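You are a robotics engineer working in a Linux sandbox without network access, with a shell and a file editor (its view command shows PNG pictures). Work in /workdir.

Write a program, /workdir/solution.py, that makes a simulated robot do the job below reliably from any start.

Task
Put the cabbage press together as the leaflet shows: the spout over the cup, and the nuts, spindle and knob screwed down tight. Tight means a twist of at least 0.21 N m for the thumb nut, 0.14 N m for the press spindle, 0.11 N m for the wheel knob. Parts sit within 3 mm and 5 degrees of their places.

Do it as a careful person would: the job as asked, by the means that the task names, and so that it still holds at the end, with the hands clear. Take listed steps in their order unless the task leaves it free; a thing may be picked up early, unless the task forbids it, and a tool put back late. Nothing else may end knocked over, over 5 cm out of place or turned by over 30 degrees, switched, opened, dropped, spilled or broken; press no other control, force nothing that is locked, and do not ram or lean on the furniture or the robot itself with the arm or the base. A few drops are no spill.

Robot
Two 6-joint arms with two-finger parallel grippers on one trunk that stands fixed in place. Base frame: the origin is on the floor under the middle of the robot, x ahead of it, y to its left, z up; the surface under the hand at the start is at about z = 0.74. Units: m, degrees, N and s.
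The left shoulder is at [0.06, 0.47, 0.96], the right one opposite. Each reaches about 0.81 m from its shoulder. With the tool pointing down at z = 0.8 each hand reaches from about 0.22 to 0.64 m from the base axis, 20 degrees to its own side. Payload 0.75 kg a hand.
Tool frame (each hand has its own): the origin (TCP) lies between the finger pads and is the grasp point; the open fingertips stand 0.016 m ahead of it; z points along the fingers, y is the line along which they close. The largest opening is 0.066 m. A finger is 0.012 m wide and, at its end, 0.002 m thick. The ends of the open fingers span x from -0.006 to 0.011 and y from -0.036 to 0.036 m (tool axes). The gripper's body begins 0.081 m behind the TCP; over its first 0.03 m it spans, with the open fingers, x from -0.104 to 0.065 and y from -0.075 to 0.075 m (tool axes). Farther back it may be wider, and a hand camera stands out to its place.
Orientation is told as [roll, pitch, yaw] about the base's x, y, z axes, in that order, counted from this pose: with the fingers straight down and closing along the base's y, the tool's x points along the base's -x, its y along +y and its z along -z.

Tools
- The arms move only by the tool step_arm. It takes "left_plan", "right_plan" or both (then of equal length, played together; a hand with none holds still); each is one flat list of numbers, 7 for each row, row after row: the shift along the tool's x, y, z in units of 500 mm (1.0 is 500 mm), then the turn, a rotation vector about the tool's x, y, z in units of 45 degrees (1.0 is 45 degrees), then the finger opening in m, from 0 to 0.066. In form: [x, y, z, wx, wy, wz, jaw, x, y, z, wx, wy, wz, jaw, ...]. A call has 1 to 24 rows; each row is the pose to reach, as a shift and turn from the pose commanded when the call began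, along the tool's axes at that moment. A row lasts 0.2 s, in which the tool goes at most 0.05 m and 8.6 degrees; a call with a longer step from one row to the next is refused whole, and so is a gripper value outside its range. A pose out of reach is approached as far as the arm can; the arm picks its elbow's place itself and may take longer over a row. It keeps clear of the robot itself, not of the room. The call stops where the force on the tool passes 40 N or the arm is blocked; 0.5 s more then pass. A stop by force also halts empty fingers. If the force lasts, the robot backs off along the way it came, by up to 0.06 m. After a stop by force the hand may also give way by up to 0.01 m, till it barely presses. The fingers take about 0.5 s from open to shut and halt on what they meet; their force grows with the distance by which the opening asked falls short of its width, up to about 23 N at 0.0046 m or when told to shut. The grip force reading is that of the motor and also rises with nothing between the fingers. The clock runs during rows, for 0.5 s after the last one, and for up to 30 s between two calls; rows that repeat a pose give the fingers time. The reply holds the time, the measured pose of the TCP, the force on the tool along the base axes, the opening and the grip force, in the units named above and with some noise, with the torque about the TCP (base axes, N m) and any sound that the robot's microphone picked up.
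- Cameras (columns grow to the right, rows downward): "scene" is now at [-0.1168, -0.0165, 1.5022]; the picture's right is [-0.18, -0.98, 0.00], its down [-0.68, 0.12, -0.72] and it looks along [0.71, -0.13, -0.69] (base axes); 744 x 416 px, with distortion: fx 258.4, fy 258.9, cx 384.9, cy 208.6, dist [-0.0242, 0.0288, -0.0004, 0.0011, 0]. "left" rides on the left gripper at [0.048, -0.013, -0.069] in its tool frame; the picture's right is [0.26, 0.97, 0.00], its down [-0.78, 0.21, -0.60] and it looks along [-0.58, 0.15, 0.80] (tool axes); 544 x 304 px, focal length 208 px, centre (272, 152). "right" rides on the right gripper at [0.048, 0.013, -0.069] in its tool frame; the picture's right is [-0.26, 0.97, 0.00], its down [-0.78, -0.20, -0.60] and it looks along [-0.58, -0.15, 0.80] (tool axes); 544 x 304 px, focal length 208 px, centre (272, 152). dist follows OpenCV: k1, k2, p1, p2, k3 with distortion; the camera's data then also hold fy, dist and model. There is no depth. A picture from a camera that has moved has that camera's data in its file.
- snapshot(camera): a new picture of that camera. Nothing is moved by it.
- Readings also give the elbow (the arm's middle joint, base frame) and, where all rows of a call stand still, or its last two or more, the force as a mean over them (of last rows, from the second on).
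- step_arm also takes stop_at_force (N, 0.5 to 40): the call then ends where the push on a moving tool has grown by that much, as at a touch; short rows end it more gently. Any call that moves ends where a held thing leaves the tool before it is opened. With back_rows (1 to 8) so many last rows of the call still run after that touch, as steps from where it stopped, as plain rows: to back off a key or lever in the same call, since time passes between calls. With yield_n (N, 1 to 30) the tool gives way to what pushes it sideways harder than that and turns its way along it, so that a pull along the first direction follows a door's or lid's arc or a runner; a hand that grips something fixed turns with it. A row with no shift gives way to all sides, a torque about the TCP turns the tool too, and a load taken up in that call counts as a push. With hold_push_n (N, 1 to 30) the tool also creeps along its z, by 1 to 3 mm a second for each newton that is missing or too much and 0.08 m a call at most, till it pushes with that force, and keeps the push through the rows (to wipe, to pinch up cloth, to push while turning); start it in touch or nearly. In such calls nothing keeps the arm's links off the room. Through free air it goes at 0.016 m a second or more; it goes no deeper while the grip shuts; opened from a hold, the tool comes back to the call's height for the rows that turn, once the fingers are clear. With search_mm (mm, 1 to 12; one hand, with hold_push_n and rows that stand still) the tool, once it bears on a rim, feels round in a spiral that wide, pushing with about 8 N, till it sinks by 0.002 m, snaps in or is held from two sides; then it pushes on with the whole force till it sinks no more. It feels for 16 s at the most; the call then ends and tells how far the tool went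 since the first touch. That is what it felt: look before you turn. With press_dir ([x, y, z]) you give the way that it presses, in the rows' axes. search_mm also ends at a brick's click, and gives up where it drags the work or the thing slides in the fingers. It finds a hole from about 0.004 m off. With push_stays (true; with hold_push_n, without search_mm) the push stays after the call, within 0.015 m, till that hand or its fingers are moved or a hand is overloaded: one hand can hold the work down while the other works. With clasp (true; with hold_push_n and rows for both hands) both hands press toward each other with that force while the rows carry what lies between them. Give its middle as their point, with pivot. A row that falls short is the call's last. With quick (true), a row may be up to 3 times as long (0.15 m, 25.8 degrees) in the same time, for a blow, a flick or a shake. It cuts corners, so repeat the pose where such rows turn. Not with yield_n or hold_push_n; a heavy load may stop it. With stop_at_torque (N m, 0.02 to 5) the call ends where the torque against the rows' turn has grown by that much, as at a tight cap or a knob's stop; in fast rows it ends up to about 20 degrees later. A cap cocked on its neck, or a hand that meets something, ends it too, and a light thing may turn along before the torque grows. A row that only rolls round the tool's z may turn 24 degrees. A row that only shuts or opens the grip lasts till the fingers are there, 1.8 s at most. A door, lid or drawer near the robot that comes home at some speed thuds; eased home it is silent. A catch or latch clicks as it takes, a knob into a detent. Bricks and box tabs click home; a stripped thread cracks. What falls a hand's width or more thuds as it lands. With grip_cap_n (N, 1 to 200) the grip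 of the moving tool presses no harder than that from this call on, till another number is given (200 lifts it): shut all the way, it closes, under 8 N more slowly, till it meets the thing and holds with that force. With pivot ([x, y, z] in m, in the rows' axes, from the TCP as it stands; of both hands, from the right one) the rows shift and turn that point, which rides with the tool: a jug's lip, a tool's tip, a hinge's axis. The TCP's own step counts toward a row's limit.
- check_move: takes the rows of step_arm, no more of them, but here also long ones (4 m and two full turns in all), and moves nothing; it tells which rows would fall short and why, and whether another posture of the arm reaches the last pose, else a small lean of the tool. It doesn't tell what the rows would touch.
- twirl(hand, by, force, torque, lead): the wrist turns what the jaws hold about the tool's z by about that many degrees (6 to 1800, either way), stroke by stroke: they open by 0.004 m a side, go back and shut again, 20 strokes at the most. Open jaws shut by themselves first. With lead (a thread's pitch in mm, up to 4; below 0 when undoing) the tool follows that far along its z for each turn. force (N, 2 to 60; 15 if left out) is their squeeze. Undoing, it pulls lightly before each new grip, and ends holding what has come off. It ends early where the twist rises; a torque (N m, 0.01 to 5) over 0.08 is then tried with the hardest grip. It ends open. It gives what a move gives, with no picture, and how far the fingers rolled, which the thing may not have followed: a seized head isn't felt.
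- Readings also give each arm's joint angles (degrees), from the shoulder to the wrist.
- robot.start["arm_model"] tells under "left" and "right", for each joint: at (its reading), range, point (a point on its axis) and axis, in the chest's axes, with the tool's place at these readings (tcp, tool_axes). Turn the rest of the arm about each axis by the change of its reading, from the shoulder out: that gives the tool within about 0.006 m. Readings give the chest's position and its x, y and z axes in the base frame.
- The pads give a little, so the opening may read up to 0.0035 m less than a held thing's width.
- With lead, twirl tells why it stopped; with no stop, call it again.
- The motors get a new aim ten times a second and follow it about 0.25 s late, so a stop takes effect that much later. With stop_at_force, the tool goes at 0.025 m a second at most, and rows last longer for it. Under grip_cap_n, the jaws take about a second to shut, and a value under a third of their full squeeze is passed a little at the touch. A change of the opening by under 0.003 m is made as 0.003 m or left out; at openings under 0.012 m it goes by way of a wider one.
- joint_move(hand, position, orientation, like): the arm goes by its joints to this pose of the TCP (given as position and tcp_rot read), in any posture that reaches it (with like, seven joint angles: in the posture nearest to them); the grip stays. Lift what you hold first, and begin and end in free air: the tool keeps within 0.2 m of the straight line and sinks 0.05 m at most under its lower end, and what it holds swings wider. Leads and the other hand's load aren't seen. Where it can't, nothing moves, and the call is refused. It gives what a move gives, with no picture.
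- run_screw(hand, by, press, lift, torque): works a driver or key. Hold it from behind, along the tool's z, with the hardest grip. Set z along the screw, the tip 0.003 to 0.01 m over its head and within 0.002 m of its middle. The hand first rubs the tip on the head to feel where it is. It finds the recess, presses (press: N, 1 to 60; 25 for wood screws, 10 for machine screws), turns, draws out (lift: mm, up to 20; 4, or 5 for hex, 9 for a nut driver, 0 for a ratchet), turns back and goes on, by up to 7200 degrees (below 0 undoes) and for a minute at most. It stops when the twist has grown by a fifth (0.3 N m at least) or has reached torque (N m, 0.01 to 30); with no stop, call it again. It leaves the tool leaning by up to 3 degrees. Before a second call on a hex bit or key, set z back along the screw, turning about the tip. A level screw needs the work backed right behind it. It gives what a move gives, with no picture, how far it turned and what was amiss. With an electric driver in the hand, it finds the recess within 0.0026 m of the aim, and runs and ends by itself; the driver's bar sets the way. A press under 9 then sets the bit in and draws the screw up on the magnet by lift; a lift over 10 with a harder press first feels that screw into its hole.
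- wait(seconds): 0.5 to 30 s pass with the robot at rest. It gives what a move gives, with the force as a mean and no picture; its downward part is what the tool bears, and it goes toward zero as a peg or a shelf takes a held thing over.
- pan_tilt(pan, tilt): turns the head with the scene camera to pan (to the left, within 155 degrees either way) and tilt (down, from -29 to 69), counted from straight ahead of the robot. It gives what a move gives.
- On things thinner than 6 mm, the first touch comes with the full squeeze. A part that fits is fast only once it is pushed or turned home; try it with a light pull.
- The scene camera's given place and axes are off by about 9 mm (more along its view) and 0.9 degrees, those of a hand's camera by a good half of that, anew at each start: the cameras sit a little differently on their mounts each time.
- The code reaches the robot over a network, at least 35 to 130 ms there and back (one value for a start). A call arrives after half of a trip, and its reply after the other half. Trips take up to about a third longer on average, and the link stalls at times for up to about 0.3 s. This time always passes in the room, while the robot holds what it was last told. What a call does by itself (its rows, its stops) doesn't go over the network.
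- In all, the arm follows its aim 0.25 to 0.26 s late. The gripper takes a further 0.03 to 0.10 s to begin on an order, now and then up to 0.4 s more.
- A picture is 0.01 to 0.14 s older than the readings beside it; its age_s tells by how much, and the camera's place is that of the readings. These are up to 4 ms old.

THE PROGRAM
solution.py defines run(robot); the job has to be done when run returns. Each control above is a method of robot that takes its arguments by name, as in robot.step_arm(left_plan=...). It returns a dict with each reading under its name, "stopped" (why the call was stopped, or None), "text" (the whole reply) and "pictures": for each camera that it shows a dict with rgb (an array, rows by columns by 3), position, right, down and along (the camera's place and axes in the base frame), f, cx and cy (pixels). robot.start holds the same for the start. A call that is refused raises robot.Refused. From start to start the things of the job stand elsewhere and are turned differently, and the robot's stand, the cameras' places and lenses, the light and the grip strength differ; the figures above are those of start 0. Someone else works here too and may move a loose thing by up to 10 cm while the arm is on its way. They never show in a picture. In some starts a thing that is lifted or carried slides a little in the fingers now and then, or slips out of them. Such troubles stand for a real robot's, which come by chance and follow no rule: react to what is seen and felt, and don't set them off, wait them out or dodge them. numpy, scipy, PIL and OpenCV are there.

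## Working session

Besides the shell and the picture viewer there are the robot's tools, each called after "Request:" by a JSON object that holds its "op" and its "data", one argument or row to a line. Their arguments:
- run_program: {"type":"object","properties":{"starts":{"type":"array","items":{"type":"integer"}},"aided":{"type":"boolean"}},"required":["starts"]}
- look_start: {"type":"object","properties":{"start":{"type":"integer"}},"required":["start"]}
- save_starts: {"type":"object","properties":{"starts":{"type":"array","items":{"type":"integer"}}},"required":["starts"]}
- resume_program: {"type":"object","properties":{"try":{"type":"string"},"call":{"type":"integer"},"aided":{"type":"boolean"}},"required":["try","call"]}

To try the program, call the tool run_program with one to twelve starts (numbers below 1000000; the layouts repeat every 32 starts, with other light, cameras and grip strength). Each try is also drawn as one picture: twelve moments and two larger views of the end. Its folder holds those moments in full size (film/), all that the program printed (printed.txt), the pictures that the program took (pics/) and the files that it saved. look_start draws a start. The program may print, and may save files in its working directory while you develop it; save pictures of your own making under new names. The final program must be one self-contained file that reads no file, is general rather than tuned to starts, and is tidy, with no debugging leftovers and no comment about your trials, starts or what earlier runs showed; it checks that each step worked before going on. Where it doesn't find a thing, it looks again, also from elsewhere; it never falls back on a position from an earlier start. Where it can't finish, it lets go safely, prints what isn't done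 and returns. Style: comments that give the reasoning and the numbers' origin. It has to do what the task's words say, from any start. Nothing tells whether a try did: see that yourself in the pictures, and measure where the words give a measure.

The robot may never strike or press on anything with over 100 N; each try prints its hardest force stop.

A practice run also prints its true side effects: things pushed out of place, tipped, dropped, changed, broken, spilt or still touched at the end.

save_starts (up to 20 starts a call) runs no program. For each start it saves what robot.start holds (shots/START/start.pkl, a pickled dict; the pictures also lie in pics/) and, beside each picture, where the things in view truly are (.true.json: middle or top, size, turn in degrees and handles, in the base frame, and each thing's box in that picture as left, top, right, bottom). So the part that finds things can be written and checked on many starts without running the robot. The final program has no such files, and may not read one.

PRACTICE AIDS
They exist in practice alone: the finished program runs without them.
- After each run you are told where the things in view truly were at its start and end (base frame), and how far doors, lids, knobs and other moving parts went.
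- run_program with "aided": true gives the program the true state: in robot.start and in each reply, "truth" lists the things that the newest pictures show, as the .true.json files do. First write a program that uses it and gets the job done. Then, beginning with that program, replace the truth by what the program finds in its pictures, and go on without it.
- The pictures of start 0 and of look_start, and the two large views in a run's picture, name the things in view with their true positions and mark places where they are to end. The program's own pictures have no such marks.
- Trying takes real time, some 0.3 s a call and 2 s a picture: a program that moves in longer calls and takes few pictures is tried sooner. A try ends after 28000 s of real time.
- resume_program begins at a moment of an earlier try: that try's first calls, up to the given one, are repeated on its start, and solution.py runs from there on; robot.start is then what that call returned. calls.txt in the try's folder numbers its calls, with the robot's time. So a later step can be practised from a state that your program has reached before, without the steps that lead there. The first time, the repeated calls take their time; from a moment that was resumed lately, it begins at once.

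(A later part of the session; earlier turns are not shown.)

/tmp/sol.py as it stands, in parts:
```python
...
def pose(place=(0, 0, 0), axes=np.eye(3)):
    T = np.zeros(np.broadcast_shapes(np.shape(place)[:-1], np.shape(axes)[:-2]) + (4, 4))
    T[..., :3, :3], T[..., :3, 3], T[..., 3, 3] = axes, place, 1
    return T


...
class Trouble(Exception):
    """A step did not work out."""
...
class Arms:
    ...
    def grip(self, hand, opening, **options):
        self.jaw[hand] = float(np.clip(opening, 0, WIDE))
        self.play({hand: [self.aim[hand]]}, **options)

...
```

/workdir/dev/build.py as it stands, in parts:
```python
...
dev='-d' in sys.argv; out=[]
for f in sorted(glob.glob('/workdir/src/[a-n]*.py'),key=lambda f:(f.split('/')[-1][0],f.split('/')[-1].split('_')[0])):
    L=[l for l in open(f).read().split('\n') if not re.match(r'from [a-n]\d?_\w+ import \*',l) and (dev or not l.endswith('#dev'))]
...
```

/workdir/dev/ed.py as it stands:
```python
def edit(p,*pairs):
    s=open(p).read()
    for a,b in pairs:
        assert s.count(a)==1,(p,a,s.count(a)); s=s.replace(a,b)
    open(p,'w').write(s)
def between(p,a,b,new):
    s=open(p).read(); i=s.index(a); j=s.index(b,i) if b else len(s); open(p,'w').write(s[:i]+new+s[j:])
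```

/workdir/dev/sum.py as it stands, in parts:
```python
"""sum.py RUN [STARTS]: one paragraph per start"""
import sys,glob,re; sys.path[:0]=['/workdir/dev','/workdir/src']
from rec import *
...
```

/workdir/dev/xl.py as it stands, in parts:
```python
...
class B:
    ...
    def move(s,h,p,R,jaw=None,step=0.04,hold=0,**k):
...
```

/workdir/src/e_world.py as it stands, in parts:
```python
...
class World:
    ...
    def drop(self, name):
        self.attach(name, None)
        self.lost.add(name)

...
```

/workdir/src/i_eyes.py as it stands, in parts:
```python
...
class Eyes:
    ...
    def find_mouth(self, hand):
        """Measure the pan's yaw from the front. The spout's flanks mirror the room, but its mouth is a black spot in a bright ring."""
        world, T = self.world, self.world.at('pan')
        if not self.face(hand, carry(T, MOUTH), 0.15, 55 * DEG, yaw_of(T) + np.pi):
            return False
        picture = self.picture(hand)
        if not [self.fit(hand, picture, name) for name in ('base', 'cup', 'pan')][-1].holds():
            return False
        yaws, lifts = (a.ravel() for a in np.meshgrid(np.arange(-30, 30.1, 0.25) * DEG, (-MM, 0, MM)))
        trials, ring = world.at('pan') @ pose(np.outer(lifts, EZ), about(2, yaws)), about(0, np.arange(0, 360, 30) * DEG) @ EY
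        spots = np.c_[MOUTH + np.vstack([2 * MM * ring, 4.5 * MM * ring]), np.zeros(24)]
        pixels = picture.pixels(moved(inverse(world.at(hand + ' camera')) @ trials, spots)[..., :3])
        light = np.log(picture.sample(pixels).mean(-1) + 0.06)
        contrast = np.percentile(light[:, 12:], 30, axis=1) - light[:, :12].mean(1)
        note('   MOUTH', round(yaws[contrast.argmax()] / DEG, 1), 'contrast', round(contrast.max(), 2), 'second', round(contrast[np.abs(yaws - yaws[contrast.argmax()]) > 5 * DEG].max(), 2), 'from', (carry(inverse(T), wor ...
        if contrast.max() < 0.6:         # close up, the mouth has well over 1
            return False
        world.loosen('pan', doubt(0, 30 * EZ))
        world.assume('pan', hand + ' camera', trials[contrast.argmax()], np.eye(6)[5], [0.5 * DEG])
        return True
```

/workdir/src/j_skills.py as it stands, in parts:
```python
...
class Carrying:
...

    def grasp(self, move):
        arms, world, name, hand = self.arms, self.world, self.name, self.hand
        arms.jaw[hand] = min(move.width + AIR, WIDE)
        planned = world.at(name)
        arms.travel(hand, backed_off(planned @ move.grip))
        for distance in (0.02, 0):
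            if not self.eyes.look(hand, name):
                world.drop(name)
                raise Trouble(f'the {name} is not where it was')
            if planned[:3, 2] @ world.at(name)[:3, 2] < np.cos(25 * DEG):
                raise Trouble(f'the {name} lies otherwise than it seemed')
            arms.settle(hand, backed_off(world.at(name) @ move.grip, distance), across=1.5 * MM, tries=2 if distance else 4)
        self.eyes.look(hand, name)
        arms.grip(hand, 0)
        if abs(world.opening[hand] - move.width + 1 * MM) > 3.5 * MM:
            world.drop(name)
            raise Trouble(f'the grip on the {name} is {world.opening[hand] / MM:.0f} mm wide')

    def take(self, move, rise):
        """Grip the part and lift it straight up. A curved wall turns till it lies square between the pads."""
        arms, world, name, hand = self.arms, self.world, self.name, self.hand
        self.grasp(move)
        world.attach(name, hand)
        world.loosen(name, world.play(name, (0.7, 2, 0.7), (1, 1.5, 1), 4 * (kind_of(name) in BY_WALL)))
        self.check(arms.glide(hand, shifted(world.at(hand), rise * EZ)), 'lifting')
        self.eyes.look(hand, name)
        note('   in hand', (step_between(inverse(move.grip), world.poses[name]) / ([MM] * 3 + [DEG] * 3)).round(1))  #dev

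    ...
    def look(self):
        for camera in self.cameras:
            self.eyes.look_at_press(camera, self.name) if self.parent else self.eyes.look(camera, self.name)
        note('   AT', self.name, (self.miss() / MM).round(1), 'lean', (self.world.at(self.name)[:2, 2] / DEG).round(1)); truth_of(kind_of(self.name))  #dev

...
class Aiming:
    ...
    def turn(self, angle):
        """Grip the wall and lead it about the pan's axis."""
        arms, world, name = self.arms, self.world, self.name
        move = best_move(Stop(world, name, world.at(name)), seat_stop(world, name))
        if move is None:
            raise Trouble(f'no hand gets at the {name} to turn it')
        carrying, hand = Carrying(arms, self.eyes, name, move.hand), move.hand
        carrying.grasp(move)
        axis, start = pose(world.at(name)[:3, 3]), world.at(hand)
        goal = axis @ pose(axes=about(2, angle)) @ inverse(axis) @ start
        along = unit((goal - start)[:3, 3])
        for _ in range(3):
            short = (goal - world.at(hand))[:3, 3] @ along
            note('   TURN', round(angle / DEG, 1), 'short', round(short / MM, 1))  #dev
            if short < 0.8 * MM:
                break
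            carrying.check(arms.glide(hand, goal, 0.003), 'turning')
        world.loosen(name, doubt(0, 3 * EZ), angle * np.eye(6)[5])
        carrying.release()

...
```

View /workdir/v/a.png

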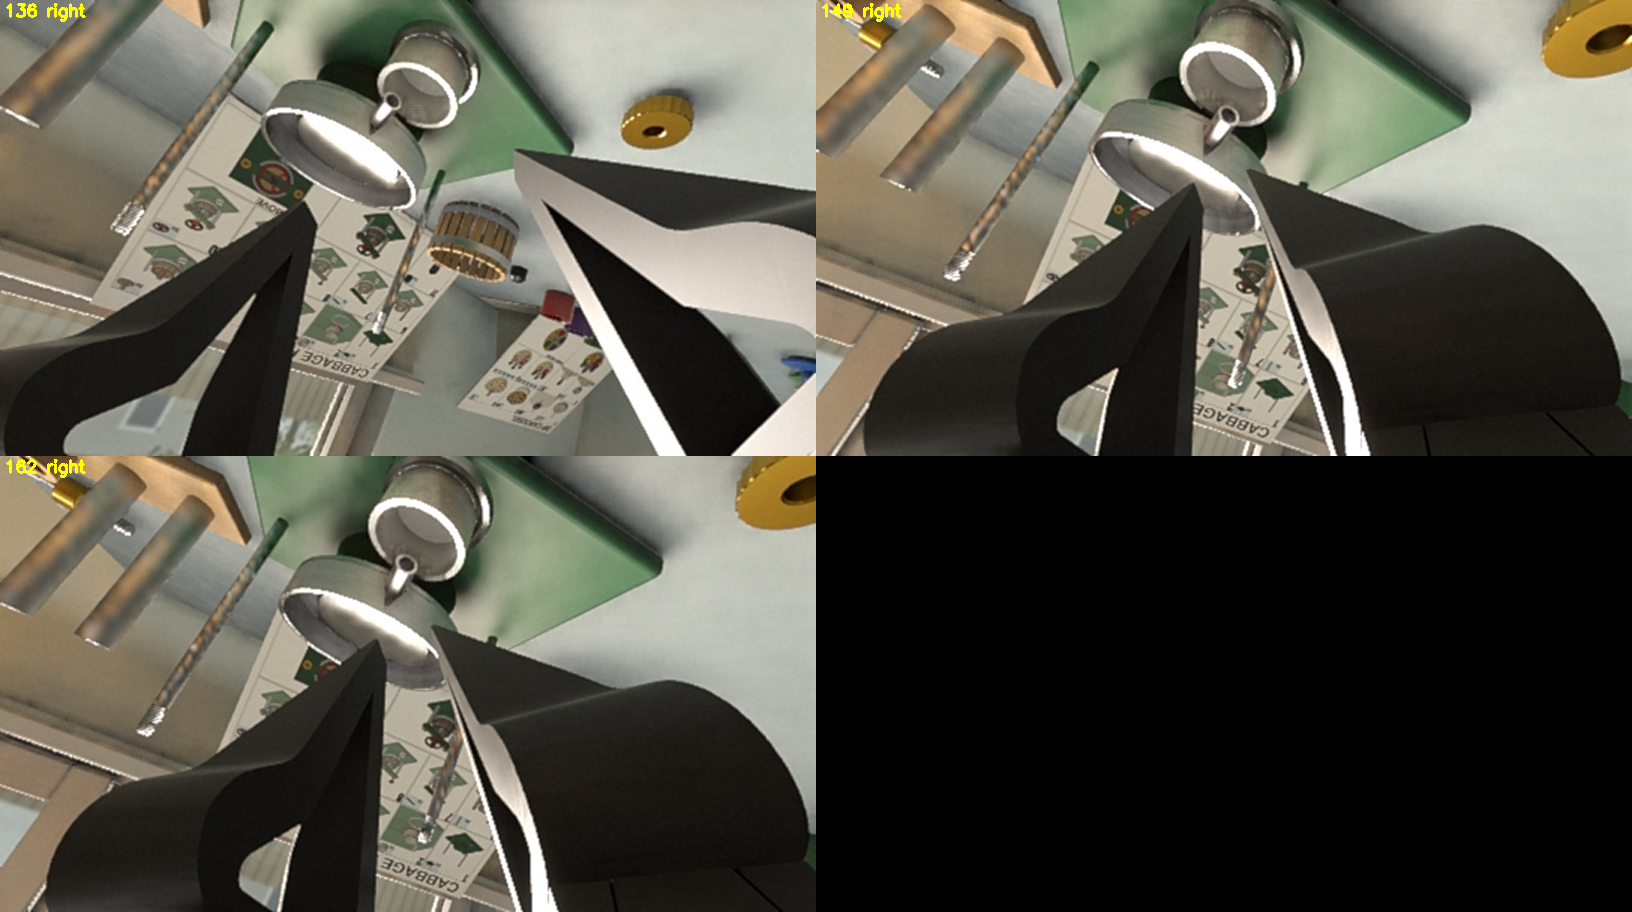

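```bash
cd /workdir/dev; cat > /tmp/e1.py <<'E'
import sys; sys.path.insert(0,'/workdir/dev')
from ed import *
S='/workdir/src/'
edit(S+'j_skills.py',
 ("    def grasp(self, move):\n","    def approach(self, move):\n        \"\"\"Bring the open fingers round the part.\"\"\"\n"),
 ('''        self.eyes.look(hand, name)
        arms.grip(hand, 0)
        if abs(world.opening[hand] - move.width + 1 * MM) > 3.5 * MM:
            world.drop(name)
            raise Trouble(f'the grip on the {name} is {world.opening[hand] / MM:.0f} mm wide')
''','''        self.eyes.look(hand, name)

    def shut(self, move):
        self.arms.grip(self.hand, 0)
        opening = self.world.opening[self.hand]
        if abs(opening - move.width + 1 * MM) > 3.5 * MM:
            self.world.drop(self.name)
            raise Trouble(f'the grip on the {self.name} is {opening / MM:.0f} mm wide')
'''),
 ("        self.grasp(move)\n","        self.approach(move)\n        self.shut(move)\n"),
 ('''        carrying.grasp(move)
        axis, start = pose(world.at(name)[:3, 3]), world.at(hand)
''','''        carrying.approach(move)
        axis, start = pose(world.at(name)[:3, 3]), world.at(hand)
        carrying.shut(move)
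'''))
edit(S+'i_eyes.py',("if contrast.max() < 0.6:         # close up, the mouth has well over 1","if contrast.max() < 0.45:        # the mouth has 0.7 and more"))
E
python3 /tmp/e1.py; python3 sum.py 059 221; sed -n '1835,1960p' ../runs/059_start221/log.txt | grep -v "settle" | cut -c1-200
```

```text
221/29 front -0.26 base:11mm@(0.559,0.112) lean 0 board:8mm@(0.663,-0.130) lean 0 nut left:9mm@(0.374,0.099) lean 0 sleeve left:8mm@(0.671,-0.070) lean 0 sleeve right:8mm@(0.664,-0.125) lean 0 wheel:9mm@(0.419,-0.163) lean 1 beam:10mm@(0.530,-0.128) lean 0 plunger:9mm@(0.366,-0.013) lean 0 cup:9mm@(0.708,0.337) lean 0 knob:9mm@(0.394,0.173) lean 0 nut right:9mm@(0.466,-0.046) lean 0 | S210 cup:l1.7 pan:l0.5 bas:l0.5 plu:l0.8 ~spi:r4.3 ~nutR:l9.2 [730: the nut right lies badly in the hand] ~nutR:l8.9 ~kno:l8.2 >>0.51,0.10 ~nutL:l2.2 ~bea:r1.4 >>0.44,0.01 sleR:r1.5 sleL:r2.9 bea:r0.9 nutL:l0.0 nutR:l1.2 [1863: the nut right is not where it was] nutR:l1.2 [1948: the nut right is not where it was] nutR:l1.2 [2032: the nut right is not where it was] nutR:l1.2 [2118: the nut right is not where it was] nutR:l1.2 [2203: the nut right is not where it was] >>0.58,0.11 [2329: sliding the press: stopped in row 4 (left hand): t] >>0.58,0.10  t 1165.7
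   ROLL 20 at 22 M 0.11 -0.04 
      #545 t=939.5  L n=1 p=[434.1  99.4 913.1] F=[6.0, -4.9, 2.2] w=27.5/30.2   
   ROLL 20 at 42 M 0.17 0.02 
      #546 t=940.2  L n=1 p=[434.2  99.5 912.9] F=[-3.2, 2.4, -0.3] w=27.5/29.7   
   ROLL 20 at 62 M 0.15 0.0 
      #547 t=941.0  L n=1 p=[434.5  99.4 912.8] F=[8.6, -9.1, 2.8] w=27.5/29.9   
   ROLL 20 at 82 M 0.11 -0.04 
      #548 t=941.8  L n=1 p=[434.6  99.3 912.8] F=[1.7, -1.6, -0.2] w=27.5/30.3   
   ROLL 20 at 101 M 0.13 -0.02 
      #549 t=942.5  L n=1 p=[434.7  99.1 912.8] F=[1.3, -1.7, 0.0] w=27.5/29.5   
   ROLL 20 at 122 M 0.26 0.11 
      #550 t=943.3  L n=1 p=[434.7  99.1 912.8] F=[-1.0, 1.6, -0.1] w=27.5/29.6   
   ROLL 8 at 130 M 0.36 0.21 
      #551 t=944.1  L n=1 p=[434.9  98.9 912.8] F=[8.4, -8.4, 1.0] w=27.5/29.8   
   ROLL 8 at 137 M 0.56 0.41 
   LEFT nut left 0.1 best 0.41 slips 0
        TRUTH thumb nut [0.403, 0.235, 0.747] yaw 94.0 tilt 0 [0.74, 0.755] 
        TRUTH thumb nut [0.44, 0.098, 0.899] yaw 88.0 tilt 0 [0.892, 0.907] 
      #552 t=945.0  L n=1 p=[434.5  98.6 912.9] F=[5.9, -5.5, -0.7] w=45.5/0.1   
      #553 t=946.4  L n=4 p=[434.2  99.  950.9] F=[1.8, -0.4, -5.0] w=45.5/0.1   
==== ['nut right'] None after call 553 t=946.4 cpu=286
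ACTION put nut right ('left', np.float64(1.2), array([ 0.446, -0.07 ,  0.898]), 'tilt', 30) t 946.4
travel left [0.413 0.231 0.797] spare 2.0 rows 30
      #554 t=952.7  L n=24 p=[375.2 213.7 912.8] F=[0.9, -0.9, 2.4] w=42.7/0.1   
      #555 t=958.0  L n=24 p=[404.8 238.1 811.9] F=[-7.8, 5.7, 2.2] w=42.7/0.2   
      #556 t=958.8  L n=1 p=[412.7 233.3 795.1] F=[-9.4, 4.9, 2.8] w=42.7/0.0   
      #557 picture left
        fit nut right: NO  q=0.20 n=57 sur=2 step=[-1.1 -0.7 -0.  -0.   0.   0.1]
TROUBLE the nut right is not where it was
        TRUTH juice cup [0.369, 0.01, 0.767] yaw -134.0 tilt 0 [0.754, 0.78] 
        TRUTH juice pan [0.437, 0.014, 0.795] yaw -90.0 tilt 0 [0.78, 0.81] 
        TRUTH slatted press basket [0.447, 0.014, 0.821] yaw -51.0 tilt 0 [0.79, 0.852] 
        TRUTH press plunger [0.449, 0.015, 0.827] yaw 16.0 tilt 0 [0.795, 0.86] 
        TRUTH column sleeve [0.44, 0.099, 0.814] yaw -85.0 tilt 0 [0.754, 0.875] 
        TRUTH column sleeve [0.452, -0.071, 0.814] yaw -29.0 tilt 0 [0.754, 0.875] 
        TRUTH cross beam [0.446, 0.014, 0.883] yaw -86.0 tilt 0 [0.875, 0.891] 
        TRUTH hand wheel [0.428, -0.164, 0.747] yaw 39.0 tilt 0 [0.74, 0.754] 
        TRUTH thumb nut [0.403, 0.235, 0.747] yaw 94.0 tilt 0 [0.74, 0.755] 
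        TRUTH thumb nut [0.44, 0.098, 0.898] yaw 151.0 tilt 0 [0.891, 0.906] 
        TRUTH press spindle [0.604, -0.176, 0.753] yaw -159.0 tilt 80 [0.729, 0.777] 
        TRUTH wheel knob [0.442, 0.295, 0.751] yaw 131.0 tilt 0 [0.74, 0.763] 
        TRUTH press base [0.42, 0.012, 0.823] yaw -86.0 tilt 0 [0.74, 0.907] 
        TRUTH red dip pot [0.67, 0.57, 0.762] yaw -90.0 tilt 0 [0.74, 0.784] 
        TRUTH purple pot lid [0.497, 0.655, 0.755] yaw -90.0 tilt 0 [0.74, 0.77] 
        TRUTH press leaflet [0.868, 0.206, 0.873] yaw -91.0 tilt 0 [0.74, 1.005] 
==== ['nut right'] None after call 557 t=958.8 cpu=287
      #558 t=959.9  L n=1 p=[412.8 233.2 795.1] F=[1.3, -0.6, 0.0] w=42.7/0.0   
      #559 t=961.7  L n=6 p=[428.6 229.7 853.2] F=[0.5, -0.4, -4.4] w=42.7/0.0   
      #560 t=962.4  R n=1 p=[ 290.6 -401.  1060.4] F=[2.7, 0.7, 0.9] w=46.8/0.2   
travel left [0.29 0.4  1.06] spare 2.0 rows 11
      #561 t=965.0  L n=10 p=[ 289.8  400.  1061.5] F=[4.8, -1.7, 3.6] w=42.7/0.0   
      #562 t=966.0  L n=1 p=[ 289.6  401.3 1061. ] F=[5.5, -2.9, 3.0] w=65.5/0.1   
travel right [ 0.29 -0.4   1.06] spare 20.0 rows 2
      #563 t=966.8  R n=1 p=[ 290.8 -400.4 1060.4] F=[4.4, -0.4, 2.2] w=46.8/0.1   
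      #564 t=967.8  R n=1 p=[ 290.4 -400.4 1060.1] F=[6.2, 1.8, 2.8] w=65.9/0.0   
      #565 picture scene
        fit base: ok  q=0.75 n=96 sur=6 step=[ 0.3  0.2  0.5  0.   0.5 -0. ]
        fit board: ok  q=0.76 n=65 sur=1 step=[-0.4 -0.1 -0.2  0.   0.  -0.1]
        fit spindle: ok  q=0.81 n=33 sur=0 step=[ 0.1  0.1 -0.1  0.  -0.  -0. ]
        fit wheel: ok  q=0.76 n=127 sur=0 step=[ 0.2  0.1 -0.1 -0.   0.  -0. ]
        fit knob: ok  q=0.88 n=20 sur=0 step=[ 0.1 -0.2 -0.3 -0.  -0.   0. ]
LEADS [] {'nut right'} []
LEADS [(None, 1.0, 0.4, 0.24)] {'nut right'} []
travel left [0.38  0.244 0.916] spare 15.3 rows 9
      #566 t=970.7  L n=10 p=[381.2 243.9 916.1] F=[-6.3, 4.8, -1.3] w=65.5/0.1   
      #567 picture left
        fit base: ok  q=0.92 n=85 sur=3 step=[-0.8 -1.5  0.8 -0.2  0.2 -0.1]
        fit board: ok  q=0.57 n=79 sur=1 step=[ 0.2 -0.3  0.8  0.  -0.1 -0.3]
        fit spindle: out of sight
        fit nut left: ok  q=0.82 n=42 sur=2 step=[ 0.   0.2 -0.6 -0.  -0.   0. ]
        fit sleeve left: ok  q=1.20 n=54 sur=2 step=[ 0.3  0.2 -0.  -0.1  0.2 -0.1]
        fit sleeve right: out of sight
        fit basket: out of sight
        fit pan: ok  q=0.76 n=24 sur=0 step=[ 0.1  0.1 -0.  -0.1  0.   0. ]
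        fit wheel: out of sight
        fit beam: ok  q=0.82 n=35 sur=1 step=[ 0.   0.1 -0.1 -0.1 -0.  -0.1]
        fit plunger: out of sight
        fit cup: out of sight
        fit knob: ok  q=0.85 n=35 sur=2 step=[ 0.3  0.8  0.3  0.  -0.  -0. ]
        prove nut right: q=0.46 d=0.46 c=0.41 n=53 ev=6 [0.399 0.23  0.755] 126 lean 90 x 0.35  
        prove nut right: q=0.43 d=0.43 c=0.26 n=55 ev=4 [0.397 0.237 0.755] 21 lean 90 x 0.34  
        prove nut right: q=0.83 d=0.83 c=0.43 n=53 ev=26 [0.396 0.236 0.746] 0 lean 0 x 0.8  
        prove nut right: q=0.62 d=0.62 c=0.33 n=69 ev=19 [0.397 0.235 0.75 ] -180 lean 180 x 0.59  
        WAYS nut right [(0, 0.83, 0), (180, 0.61, -7), (90, 0.35, -26), (90, 0.46, -20), (90, 0.37, -25), (90, 0.34, -26), (90, 0.44, -21), (90, 0.43, -21), (90, 0.52, -16), (90, 0.46, -20), (90, 0.48
LEADS [] set() ['nut right']
travel left [0.409 0.274 0.857] spare 20.0 rows 6
      #568 t=975.9  L n=5 p=[409.6 275.  856.7] F=[0.4, -0.7, 3.7] w=65.5/0.0   
      #569 picture left
        fit base: ok  q=0.90 n=102 sur=1 step=[ 0.3 -0.5  0.4  0.1  0.2  0.2]
        fit board: ok  q=0.78 n=81 sur=8 step=[ 1.7  0.6  1.5 -0.1 -0.1 -0.1]
        fit spindle: ok  q=0.90 n=39 sur=1 step=[-0.1  0.1 -0.4  0.2 -0.  -0. ]
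        fit nut left: ok  q=0.80 n=43 sur=0 step=[ 0.  -0.1 -0.2  0.  -0.1  0. ]
        fit sleeve left: ok  q=1.20 n=62 sur=1 step=[ 0.2  0.  -0.1 -0.   0.2 -0. ]
        fit sleeve right: out of sight
        fit basket: ok  q=0.78 n=76 sur=2 step=[ 0.2 -0.  -0.3 -0.   0.   0. ]
        fit pan: ok  q=1.33 n=58 sur=0 step=[ 0.  0. -0. -0.  0.  0.]
        fit wheel: out of sight
        fit beam: ok  q=0.74 n=51 sur=1 step=[ 0.1 -0.  -0.1 -0.   0.  -0.1]
        fit plunger: out of sight
        fit cup: out of sight
        fit knob: ok  q=0.84 n=50 sur=2 step=[ 0.5  0.5  0.1  0.   0.  -0. ]
        WAYS nut right [(0, 0.89, 0), (180, 0.54, -24), (90, 0.41, -44), (90, 0.42, -45), (90, 0.34, -53), (90, 0.43, -49), (90, 0.47, -46), (90, 0.37, -53), (90, 0.39, -52), (90, 0.37, -56), (90, 0.3
        fit nut right: ok  q=0.87 n=64 sur=0 step=[ 0.2  0.1  0.1 -0.   0.  -0. ]
   SURE nut right 0.87 64
   SEATED? nut right [ -28.8  309.3 -157.3] 0.2 0.0
   SEATED? spindle [ 157.  -158.9 -142.6] 83.1 0.0
==== ['nut right'] None after call 569 t=975.9 cpu=293
ACTION put nut right ('left', np.float64(1.2), array([ 0.446, -0.07 ,  0.898]), 'tilt', 30) t 975.9
travel left [0.411 0.232 0.796] spare 2.0 rows 10
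      #570 t=982.7  L n=17 p=[409.8 231.5 796. ] F=[-8.9, 5.9, 2.6] w=42.7/0.0   
      #571 picture left
        WAYS nut right [(0, 0.25, 0), (180, 0.11, -43)] 
        fit nut right: NO  q=0.21 n=56 sur=0 step=[ 0.1 -0.   0.   0.   0.   0. ]
TROUBLE the nut right is not where it was
        TRUTH juice cup [0.369, 0.01, 0.767] yaw -134.0 tilt 0 [0.754, 0.78] 
        TRUTH juice pan [0.437, 0.014, 0.795] yaw -90.0 tilt 0 [0.78, 0.81] 
        TRUTH slatted press basket [0.447, 0.014, 0.821] yaw -51.0 tilt 0 [0.79, 0.852] 
        TRUTH press plunger [0.449, 0.015, 0.827] yaw 16.0 tilt 0 [0.795, 0.86] 
        TRUTH column sleeve [0.44, 0.099, 0.814] yaw -85.0 tilt 0 [0.754, 0.875] 
        TRUTH column sleeve [0.452, -0.071, 0.814] yaw -29.0 tilt 0 [0.754, 0.875] 
        TRUTH cross beam [0.446, 0.014, 0.883] yaw -86.0 tilt 0 [0.875, 0.891] 
        TRUTH hand wheel [0.428, -0.164, 0.747] yaw 39.0 tilt 0 [0.74, 0.754] 
        TRUTH thumb nut [0.403, 0.235, 0.747] yaw 94.0 tilt 0 [0.74, 0.755] 
        TRUTH thumb nut [0.44, 0.098, 0.898] yaw 151.0 tilt 0 [0.891, 0.906] 
        TRUTH press spindle [0.604, -0.176, 0.753] yaw -159.0 tilt 80 [0.729, 0.777] 
        TRUTH wheel knob [0.442, 0.295, 0.751] yaw 131.0 tilt 0 [0.74, 0.763] 
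```

```bash
cd /workdir; cat src/m_search.py
```

```text
from k_screws import *

# ----------------------------------------------------------------------------
# Finding things. The scene camera sees the whole kit but only at 4 mm a pixel, so it gives leads;
# a part counts as found once the hands' cameras have seen it from near, and from two sides.
# ----------------------------------------------------------------------------

Lead = namedtuple('Lead', 'score name pose')         # one with no name is just a place to look at
ON_BOARD = {'sleeve left': (-60, 0, 11.3), 'sleeve right': (-5, 0, 11.3), 'spindle': (55, 0, 1)}     # pegs and socket, in mm
# Large things first: what they cover is then ruled out for the small ones.
SEARCH_ORDER = ('board', 'basket', 'pan', 'beam', 'plunger', 'wheel', 'sleeve left', 'sleeve right',
                'cup', 'knob', 'spindle', 'nut left', 'nut right')
BRASS = ('spindle', 'nut left', 'nut right')         # from afar these look alike
CELL = 0.1                               # within a square this wide a part looks the same but for a shift
SURE_FIT, FAIR_FIT = 0.62, 0.48          # a near view of a part mostly fits better than the first, a look-alike worse
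MOST_LOOKS = 80


def rests(kind, tumbled):
    """The poses over the origin in which a part may lie, as far as they look different: a list for each way of lying."""
    yaws = dict(base=range(-30, 31, 10), leaflet=range(-12, 13, 4), beam=range(0, 180, 10), board=range(0, 360, 10))
    upright = [standing(0, 0, yaw * DEG) for yaw in yaws.get(kind, [0])]
    if kind not in ON_SIDE or kind in SQUAT and not tumbled:
        return [upright]
    yaws = dict(spindle=range(0, 360, 20), sleeve=range(0, 180, 10))
    sideways = [lying(kind, ON_SIDE[kind], yaw) for yaw in yaws.get(kind, range(0, 180, 30))]
    if not tumbled:                      # as the kit is laid out, the sleeves are on their pegs
        return [sideways, upright] * (kind == 'spindle')
    return [sideways] + [[lying(kind, lean)] for lean in SQUAT.get(kind, [0])]


def spot_of(name, T):
    """The middle of a part's axis."""
    return carry(T, MIDDLE[kind_of(name)] * EZ)


def brass_of(name, T):
    return carry(T, (COLLAR if name == 'spindle' else MIDDLE['nut'][2]) * EZ)


def levels(solids, spots, side):
    """The heights at which solids are met over some spots, from above (side 1) or from below (-1)."""
    eye = spots.mean(0) + 20 * side * EZ
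    return eye[2] - side * first_hits(solids, eye, unit(spots - eye))[0]


def squares(low, high):
    return [(x, y, 0) for x in np.arange(low[0], high[0], CELL) + CELL / 2 for y in np.arange(low[1], high[1], CELL) + CELL / 2]


class Search:
    def __init__(self, arms, eyes):
        self.arms, self.eyes, self.world = arms, eyes, arms.world
        self.area = (0.25, -0.3), (0.75, 0.4)            # at first, all that both arms might reach
        self.tumbled, self.bar = False, FAIR_FIT         # whether parts may lie anyhow; the fit that a find needs
        self.last, self.visited = {}, []                 # where each lost part was; the points looked at
        self.unsure = {}                 # for each part that only one picture has shown: that line of sight, and the looks since

    def niches(self, name):
        """The poses of a part on the board's pegs or in its socket and, if it was lost there, along its guide in the press."""
        world, kind = self.world, kind_of(name)
        poses = [world.at('board') @ pose(np.multiply(place, MM)) for part, place in ON_BOARD.items()
                 if kind_of(part) == kind and 'board' not in world.lost]
        if name in self.last and name in SEATS:
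            seat, deepest = seats(name, world.at('base'))[0], THREADS[kind].length if kind in THREADS else 0
            if size((seat - self.last[name])[:2, 3]) < 0.05:
                poses += [shifted(seat, height * MM * EZ) for height in np.arange(-deepest, SEATS[name].entry + 1, 8)]
        return poses

    def in_niche(self, name, T):
        return lean_of(T) < 20 * DEG and any(size((T - niche)[:3, 3]) < 0.01 for niche in self.niches(name))

    def clash(self, name, T, alike=False):
        """The share of a part at that pose that lies in known things; with alike, in those that could be taken for it."""
        others = {other: P for other, P in standing_parts(self.world, name).items()
                  if not alike or kind_of(other) == kind_of(name) or {name, other} <= {*BRASS}}
        skin = moved(T, SKIN[kind_of(name)] * [1, 1, 1, 0])
        return np.mean(Room(self.world, None, others, floor=False).gaps(skin[:, None]) < 1 * MM)

    def vacant(self, name, T):
        """Whether a part at that pose is within the kit's area, or near where it was, and in no other thing's place."""
        spot, (low, high) = spot_of(name, T)[:2], self.area
        within = (spot > low).all() and (spot < high).all() or name in ('base', 'leaflet')
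        moved_off = name in self.last and spot[0] > low[0] and size(spot - self.last[name][:2, 3]) < 0.13
        # Two brass discs side by side are 22 mm apart at least; one that seems nearer is the other seen again.
        double = name in BRASS and any(size((brass_of(name, T) - brass_of(other, P))[:2]) < 0.02
                                       for other, P in standing_parts(self.world, name).items() if other in BRASS)
        return bool((within or moved_off) and not double and self.clash(name, T, self.in_niche(name, T)) < 0.16)

    def may_perch(self, name):
        return name == 'spindle' or self.tumbled and name in SEATS

    def plausible(self, name, T):
        """Whether a part could be at that pose, or on top of what is there."""
        return self.vacant(name, T) or self.may_perch(name) and self.clash(name, T, True) < 0.3 and self.vacant(name, shifted(T, 0.02 * EZ))

    def propped(self, camera, name, T):
        """The pose that looks much the same to a camera, but rests on the low things under it with its middle as low as can be."""
        world, kind, middle = self.world, kind_of(name), spot_of(name, T)
        steps = np.arange(-BOUND[kind], BOUND[kind], 3 * MM)
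        arms = np.stack(np.meshgrid(steps, steps, 0), -1).reshape(-1, 3)
        bottoms = levels(world.solids(name, T), middle + arms, -1)
        arms, bottoms = arms[np.isfinite(bottoms)], bottoms[np.isfinite(bottoms)]
        ways = np.array([] if kind in SQUAT else [unit(T[:3, 2] * [1, 1, 0])] if lean_of(T) > 20 * DEG else [EX, EY]).reshape(-1, 3)
        solids = [pair for other in standing_parts(world, name) for pair in world.solids(other)]
        ray, lift = -self.sight(camera, name, T), 0
        for _ in range(3):
            tops = levels(solids, middle + arms + lift * ray / ray[2], 1)
            needs = np.where(tops < TABLE + 0.04, np.maximum(tops, TABLE), TABLE) - bottoms
            lift, *slopes = linprog(np.eye(1 + len(ways))[0], -np.c_[np.ones(len(arms)), arms @ ways.T], -needs, bounds=(-0.6, 0.6)).x
        return pose(middle + lift * ray / ray[2], turn(np.cross(np.arctan(slopes) @ ways, EZ))) @ shifted(T, -middle)

    def bedded(self, camera, name, T):
        """The ways in which a part may lie that looks as at pose T: (pose, whether its lean and height are in doubt)."""
        ways = [(T, name == 'spindle' if lean_of(T) > 20 * DEG else T[2, 3] > TABLE + 0.012)]
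        if self.may_perch(name) and not self.in_niche(name, T) and self.clash(name, T) > 0.02:
            ways = ways * self.vacant(name, T) + [(self.propped(camera, name, T), True)]
        return ways

    def shown(self, camera, picture, name, T):
        """The share of a part at that pose that is in the picture and not hidden by other things."""
        eye, skin = self.world.at(camera + ' camera'), SKIN[kind_of(name)]
        points = carry(T, skin[::1 + len(skin) // 60, :3])
        depth = first_hits(self.world.scenery(camera + ' camera', name), eye[:3, 3], unit(points - eye[:3, 3]))[0]
        free = depth > np.linalg.norm(points - eye[:3, 3], axis=1) - 0.012
        return np.mean(free & picture.inside(picture.pixels(carry(inverse(eye), points))))

    def sight(self, camera, name, T):
        return unit(spot_of(name, T) - self.world.at(camera + ' camera')[:3, 3])

    def odds(self, name, T):
        """The edges of known things feign parts, so a lead on them counts for less; so does one far from where the part was."""
        far = size((spot_of(name, T) - self.last.get(name, T)[:3, 3])[:2]) if name in self.last else 0
        return (1 if self.vacant(name, T) else 0.8) * (0.6 + 0.4 * np.exp(-(far / 0.16) ** 2))

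    def scan(self, camera, picture, name, poses, spots, width=CELL):
        """Where the picture looks most like a part in one of these poses, within squares round some spots: leads, the best first."""
        world, eye, leads, distinct = self.world, self.world.at(camera + ' camera'), [], []
        fingers, coarse = world.solids(camera) if camera in HANDS else (), BOUND[kind_of(name)] > 0.08 and len(poses) > 1
        for spot in spots:
            # Edges are blurred by as much as the steps between the trial poses move them.
            pixel = size(eye[:3, 3] - spot - TABLE * EZ) / picture.focal[0]
            blur = 2 ** int(np.clip(np.rint(np.log2((7 if coarse else 3.5) * MM / pixel)), 0, 2))
            steps = np.arange(-width / 2, width / 2, pixel * (0.8 * blur + 0.4))
            shifts = np.stack(np.meshgrid(steps, steps, 0), -1).reshape(-1, 3)
            for T in (shifted(T, spot) for T in poses):
                edges = Edges(picture, eye, world.solids(name, T), fingers, 3 * blur)
                if len(edges) >= 8:
                    at = edges.at + np.einsum('eij,tj->tei', edges.motion(eye, T[:3, 3])[..., :3], shifts)
                    colours = edges.colours(at) ** 0.7
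                    likely = np.flatnonzero(colours > max(0.5 * colours.max(), 0.1))
                    scores = colours[likely] * edges.support(at[likely], blur) * min(1, len(edges) / 15)
                    leads += [Lead(scores[k], name, shifted(T, shifts[likely[k]])) for k in np.argsort(-scores)[:10] if scores[k] > 0.1]
        for lead in sorted(leads, key=lambda lead: -lead.score):
            if len(distinct) < 25 and all(np.abs(lead.pose - other.pose)[:3].max(0) @ (0, 0, 0.02, 1) > 0.02
                                          or lead.pose[:3, 1] @ other.pose[:3, 1] < -0.5 for other in distinct):
                distinct.append(lead)
        leads = [lead._replace(score=lead.score * self.odds(*lead[1:])) for lead in distinct if self.plausible(*lead[1:])]
        return sorted(leads, key=lambda lead: -lead.score)

    def prove(self, camera, picture, name, poses):
        """Fit a part from each of these poses; if the best fit is good, the part is taken to be there."""
        world, trials = self.world, []

        def fit_from(T, askew):
            swing, yaw = passed_on(pose(spot_of(name, T)), T), 8 if lean_of(T) > 20 * DEG else 4
            slack = doubt(np.array([4, 4, 3]), 7) if askew else doubt(np.array([4, 4, 0.3]), np.array([0.2, 0.2, yaw]))
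            world.add(name, T, swing @ slack @ swing.T)
            return Fit(world, camera + ' camera', picture, name).run()

        for T, askew in [way for T in poses for way in self.bedded(camera, name, T)]:
            fit = fit_from(T, askew)
            if fit.count and name in ('pan', 'wheel'):
                fit = fit_from(self.eyes.spun(camera, picture, name, fit.result()), askew)
            fit.count >= 28 and fit.worth() > 0.4 and note(f'        prove {name}: q={fit.quality:.2f} d={fit.worth():.2f} c={fit.colours():.2f} n={fit.count} ev={fit.evidence():.0f}', middle_of(name, fit.result()), round(yaw_of(fit.result()) / DEG), 'lean', round(lean_of(fit.result()) / DEG), 'x', round(float(fit.crosswise()), 2), 'askew' * bool(askew), 'CLASH' * (not self.vacant(name, fit.result())))  #dev
            if fit.count >= 28 and fit.worth() > (self.bar if camera in HANDS else FAIR_FIT) and fit.colours() > 0.12:
                trials += [(fit, askew)] * self.vacant(name, fit.result())
        if not trials:
            return False
        fit, askew = max(trials, key=lambda trial: trial[0].evidence() - 30 * (trial[0].quality - trial[0].worth()))
        fit_from(fit.expected, askew)
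        fit.absorb()
        world.lost.discard(name)
        if camera in HANDS:
            self.unsure[name] = [self.sight(camera, name, world.at(name))]
            if self.may_perch(name):
                world.suspect(name)
                self.eyes.weigh(camera, picture, name)
        return True

    def leads(self, camera, picture, name):
        """The best leads to a part in one picture."""
        eye, (low, high), best = inverse(self.world.at(camera + ' camera')), self.area, []
        if name in self.last:            # it may have rolled or been pushed out of the kit's area
            low, high = np.minimum(low, (low[0], self.last[name][1, 3] - 0.1)), np.maximum(high, self.last[name][:2, 3] + 0.1)
        spots = [spot for spot in squares(low, high) if picture.inside(picture.pixels(carry(eye, spot + TABLE * EZ)), -15)]
        for poses in rests(kind_of(name), self.tumbled):
            leads = (lead for lead in self.scan(camera, picture, name, poses, spots) if self.shown(camera, picture, name, lead.pose) > 0.25)
            best += islice(leads, 3 if name in BRASS or self.tumbled else 2)
        return sorted(best, key=lambda lead: -lead.score)[:5]

    def follow(self, camera, picture, lead):
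        """Search the picture closely round a lead."""
        spot = spot_of(lead.name, lead.pose) * [1, 1, 0]
        for name in BRASS if lead.name in BRASS else [lead.name]:
            if name in self.world.lost:
                width = 0.08 if name == 'beam' else 0.06 if self.may_perch(name) else 0.04
                scans = (self.scan(camera, picture, name, poses, [spot], width) for poses in rests(kind_of(name), self.tumbled))
                poses = [near.pose for scan in scans for near in scan[:3]]
                self.prove(camera, picture, name, [T for T in poses if self.bar < SURE_FIT or self.shown(camera, picture, name, T) > 0.5])

    def visits_to(self, point):
        return sum(size((point - other)[:2]) < 0.025 for other in self.visited)

    def visit(self, point, far=0.26, side=None):
        """A near picture of a point, by the hand that gets there best: (hand, picture), or None.

        Unless a side is given, the first look at a point is from above and later ones are from anywhere.
        """
        slant, aside = self.world.random.uniform((20, -80), (45, 80)) if self.visits_to(point) else (15, None)
        slant, aside = (35, 50 * side) if side else (slant, aside)
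        self.visited.append(point)
        for hand in sorted(HANDS, key=lambda hand: range_to(hand, point)):
            if self.eyes.face(hand, point, far, slant * DEG, aside and heading_to(hand, point) + aside * DEG):
                return hand, self.eyes.picture(hand)
        return None

    def confirm(self, camera, picture, wanted=None):
        """Fit the known parts. One that was seen only once is sure when a near view from another side shows it as well."""
        for name in standing_parts(self.world, 'leaflet'):
            fit, sight = self.eyes.fit(camera, picture, name), self.sight(camera, name, self.world.at(name))
            if name in self.unsure and (name == wanted or sight @ self.unsure[name][0] < np.cos(20 * DEG)):
                if fit.count >= 28 and fit.worth() > FAIR_FIT - 0.04 and self.vacant(name, self.world.at(name)):
                    note('   SURE', name, round(float(fit.worth()), 2), fit.count)  #dev
                    del self.unsure[name]

    def second_look(self):
        """Look at a part that was seen only once, from the other side; after three looks in vain it is lost again."""
        name, looks = next(iter(self.unsure.items()))
        point = spot_of(name, self.world.at(name))
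        heading = min((point - SHOULDER[hand] for hand in HANDS), key=size)
        side = np.copysign(1, np.cross(looks[0], heading)[2]) * (1, -1, 0.01)[len(looks) - 1]
        looks.append(side)
        view = self.visit(point, 0.2, side)
        if view:
            self.confirm(*view, name)
        if name in self.unsure and len(looks) > 3:
            note('   REFUTED', name)  #dev
            del self.unsure[name]
            self.world.lost.add(name)
        return view

    def clues(self, overview):
        """Batches of leads, each worked out when those before have run dry."""
        def from_scene():
            return [lead for name in SEARCH_ORDER if name in lost for lead in self.leads('scene', overview, name)]

        def places(poses):
            return [Lead(1, None, T) for T in poses]

        lost, (low, high), self.bar = self.world.lost, self.area, SURE_FIT
        yield places(standing(*T[:2, 3]) for name, T in self.last.items() if name in lost)
        yield from_scene()
        for _ in range(2):
            for name in SEARCH_ORDER:
                if name in lost:
                    yield places(shifted(T, MIDDLE[kind_of(name)] * EZ) for T in self.niches(name)[::-2][:2])
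        self.bar = FAIR_FIT
        yield from_scene()
        if not self.tumbled:
            self.tumbled = True
            yield from_scene()
        grid = [standing(x, y) for x in np.linspace(low[0] + 0.08, high[0] - 0.08, 3) for y in np.linspace(low[1] + 0.08, high[1] - 0.08, 5)]
        yield 2 * places(sorted(grid, key=lambda T: min((size((T - P)[:2, 3]) for P in self.last.values()), default=0)))

    def comb(self, camera, picture, due):
        """Look for the lost parts in a near picture, at their leads, in their niches and all over; returns new leads."""
        lost, fresh = self.world.lost, []
        for lead in due:
            if lead.name in lost and self.plausible(lead.name, lead.pose) and (lead is due[0] or self.shown(camera, picture, *lead[1:]) > 0.9):
                self.follow(camera, picture, lead)
        for name in (name for name in SEARCH_ORDER if name in lost):
            self.prove(camera, picture, name, [T for T in self.niches(name) if self.vacant(name, T) and self.shown(camera, picture, name, T) > 0.4])
        for name in SEARCH_ORDER:
            if name in lost and (len(lost) < 3 or all(lead.name != name for lead in due[1:])):
                for lead in self.leads(camera, picture, name)[:5 if len(lost) < 3 else 3]:
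                    if lead.score > 0.22 and name in lost:
                        self.follow(camera, picture, lead)
                        fresh.append(lead)
        return fresh

    def find(self, overview):
        """Find all lost parts: by the leads, and when those run out by looking over the table square by square."""
        world, leads, batches = self.world, [], self.clues(overview)
        self.last = {name: self.last.get(name, world.at(name)) for name in world.lost if name in world.poses}
        self.visited, self.unsure = [], {}
        while world.lost or self.unsure:
            due = [lead for lead in leads if lead.name in world.lost and self.visits_to(spot_of(*lead[1:])) < 2 and self.plausible(*lead[1:])]
            due += [lead for lead in leads if lead.name is None and world.lost]
            note('LEADS', [(lead.name, round(float(lead.score), 2), *lead.pose[:2, 3].round(2).tolist()) for lead in due[:12]], world.lost, list(self.unsure))  #dev
            batch = [] if due or self.unsure else next(batches, None)
            if batch is None or len(self.visited) > MOST_LOOKS:
                missing = ', the '.join(sorted(world.lost | set(self.unsure)))
                world.lost.update(name for name in loose_parts(world) if name != 'leaflet')          # one may have been taken for another
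                raise Trouble(f'not found: the {missing}')
            view, leads = None, [lead for lead in leads if not due or lead is not due[0]] + batch
            if due:
                view = self.visit(spot_of(*due[0][1:]) if due[0].name else due[0].pose[:3, 3])
                if view:
                    self.confirm(*view)
            elif self.unsure:
                view = self.second_look()
            if view:
                leads += self.comb(*view, due)
        self.last, self.tumbled = {}, True

    def overview(self):
        """The scene camera's picture, with both arms out of its way."""
        for hand in HANDS:
            self.arms.travel(hand, PARK[hand])
            self.arms.grip(hand, WIDE)   # shut fingers would hide the middle of the hand's pictures
        return self.eyes.picture('scene')

    def spot_large(self, overview, name, low, high):
        """Find a thing that is large enough for the scene camera alone."""
        self.world.lost.add(name)
        leads = self.scan('scene', overview, name, rests(name, False)[0], squares(low, high))
        return self.prove('scene', overview, name, [lead.pose for lead in leads[:3]])

    def find_fingers(self, hand):
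        """A hand's own fingers tell how its camera is mounted.

        One picture can be matched in two ways, about 8 mm apart; pictures at several openings cannot.
        """
        fits = []
        for opening in (0.04, 0.015, WIDE):
            self.arms.grip(hand, opening)
            fits.append(Fit(self.world, hand + ' camera', self.eyes.picture(hand), hand))
        steps = {tuple(np.rint(step[:3] / (3 * MM))): step for step in (fit.run().step for fit in fits * 5)}
        best = max(steps.values(), key=lambda step: sum(fit.refine(step).quality for fit in fits))
        note('   FINGERS', hand, [((step[:3] / MM).round().tolist(), round(sum(fit.refine(step).quality for fit in fits), 2)) for step in steps.values()])  #dev
        max((fit.refine(best) for fit in fits), key=lambda fit: fit.quality).absorb()

    def calibrate(self, hand):
        """Views of the base from all round tell an arm's joint offsets."""
        middle, seen = self.world.at('base')[:3, 3] + 0.05 * EZ, []
        for far, slant, aside in ((0.33, 35, 0), (0.27, 45, -45), (0.27, 45, 45), (0.22, 25, 0), (0.25, 60, 0)):
            if self.eyes.face(hand, middle, far, slant * DEG, heading_to(hand, middle) + aside * DEG):
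                if not seen:
                    self.find_fingers(hand)
                seen.append('base' in self.eyes.look(hand, 'base', hand))
        if sum(seen) < 3:
            raise Trouble(f'the {hand} camera does not find the base')

    def front_edge(self, overview):
        """The x of the table's near edge, or of what hides it: the first line across that is an edge nearly all along."""
        base, eye = self.world.at('base')[:3, 3], inverse(self.world.at('scene camera'))
        xs, ys = np.arange(base[0] - 0.125, PLATFORM.high[0], -2 * MM), base[1] + np.linspace(-0.3, 0.3, 60)
        colours = overview.sample(overview.pixels(carry(eye, np.stack(np.meshgrid(xs, ys, TABLE, indexing='ij'), -1)[:, :, 0])))
        steps = np.percentile(np.linalg.norm(colours[3:] - colours[:-3], axis=-1) / (colours[:-3].mean(-1) + 0.1), 30, axis=1)
        return xs[np.argmax(np.r_[steps, np.inf] > 0.2) + 2]

    def survey(self):
        """Find the whole kit; returns the x of the table's near edge."""
        world, arms = self.world, self.arms
        world.lost.update(SEARCH_ORDER)
        self.tumbled = False
        for hand in HANDS:
            arms.glide(hand, shifted(world.at(hand), max(PARK[hand][2, 3] - world.at(hand)[2, 3], 0.01) * EZ), 0.03, free=True)
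        for pan, tilt in ((0, 50), (-10, 45), (10, 55)):
            arms.call('pan_tilt', pan=pan, tilt=tilt)
            overview = self.overview()
            world.add('scene camera', overview.told, doubt(9, 0.9))
            if self.spot_large(overview, 'base', *self.area):
                break
        else:
            raise Trouble('not found: the base')
        x, y = world.at('base')[:2, 3]
        if not self.spot_large(overview, 'leaflet', (x + 0.08, y - 0.2), (x + 0.3, y + 0.2)):
            world.forget('leaflet')
        for hand in HANDS:
            self.calibrate(hand)
        front = self.front_edge(overview)
        self.area = (front, y - 0.44), (min(x + 0.28, 0.78), y + 0.47)
        self.find(overview)
        for kind in ('nut', 'sleeve'):
            if world.at(kind + ' left')[1, 3] < world.at(kind + ' right')[1, 3]:
                world.swap(kind + ' left', kind + ' right')
        note_survey(world, front)  #dev
        return front

    def update(self):
        """After a trouble: see where the press stands, and find what is no longer where it was."""
        world, overview = self.world, self.overview()
        x, y = world.at('base')[:2, 3]
        if not self.eyes.fit('scene', overview, 'base').holds() and not self.spot_large(overview, 'base', (x - 0.15, y - 0.15), (x + 0.15, y + 0.15)):
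            world.add('base', standing(x, y), doubt(np.array([10, 10, 0.3]), np.array([0.2, 0.2, 4])))
            world.lost.discard('base')
            raise Trouble('not found: the base')
        for name in loose_parts(world):
            if name != 'leaflet' and self.eyes.fit('scene', overview, name).fails() and self.shown('scene', overview, name, world.at(name)) > 0.8:
                world.lost.add(name)
        self.find(overview)
```

```bash
cd /workdir/dev; export OMP_NUM_THREADS=1 OPENBLAS_NUM_THREADS=1; python3 show.py 059_start221 557 569 571; cp ../v/a.png ../v/b.png; python3 show.py 059_start221 557 571 -r
```

```text
(no output)
```

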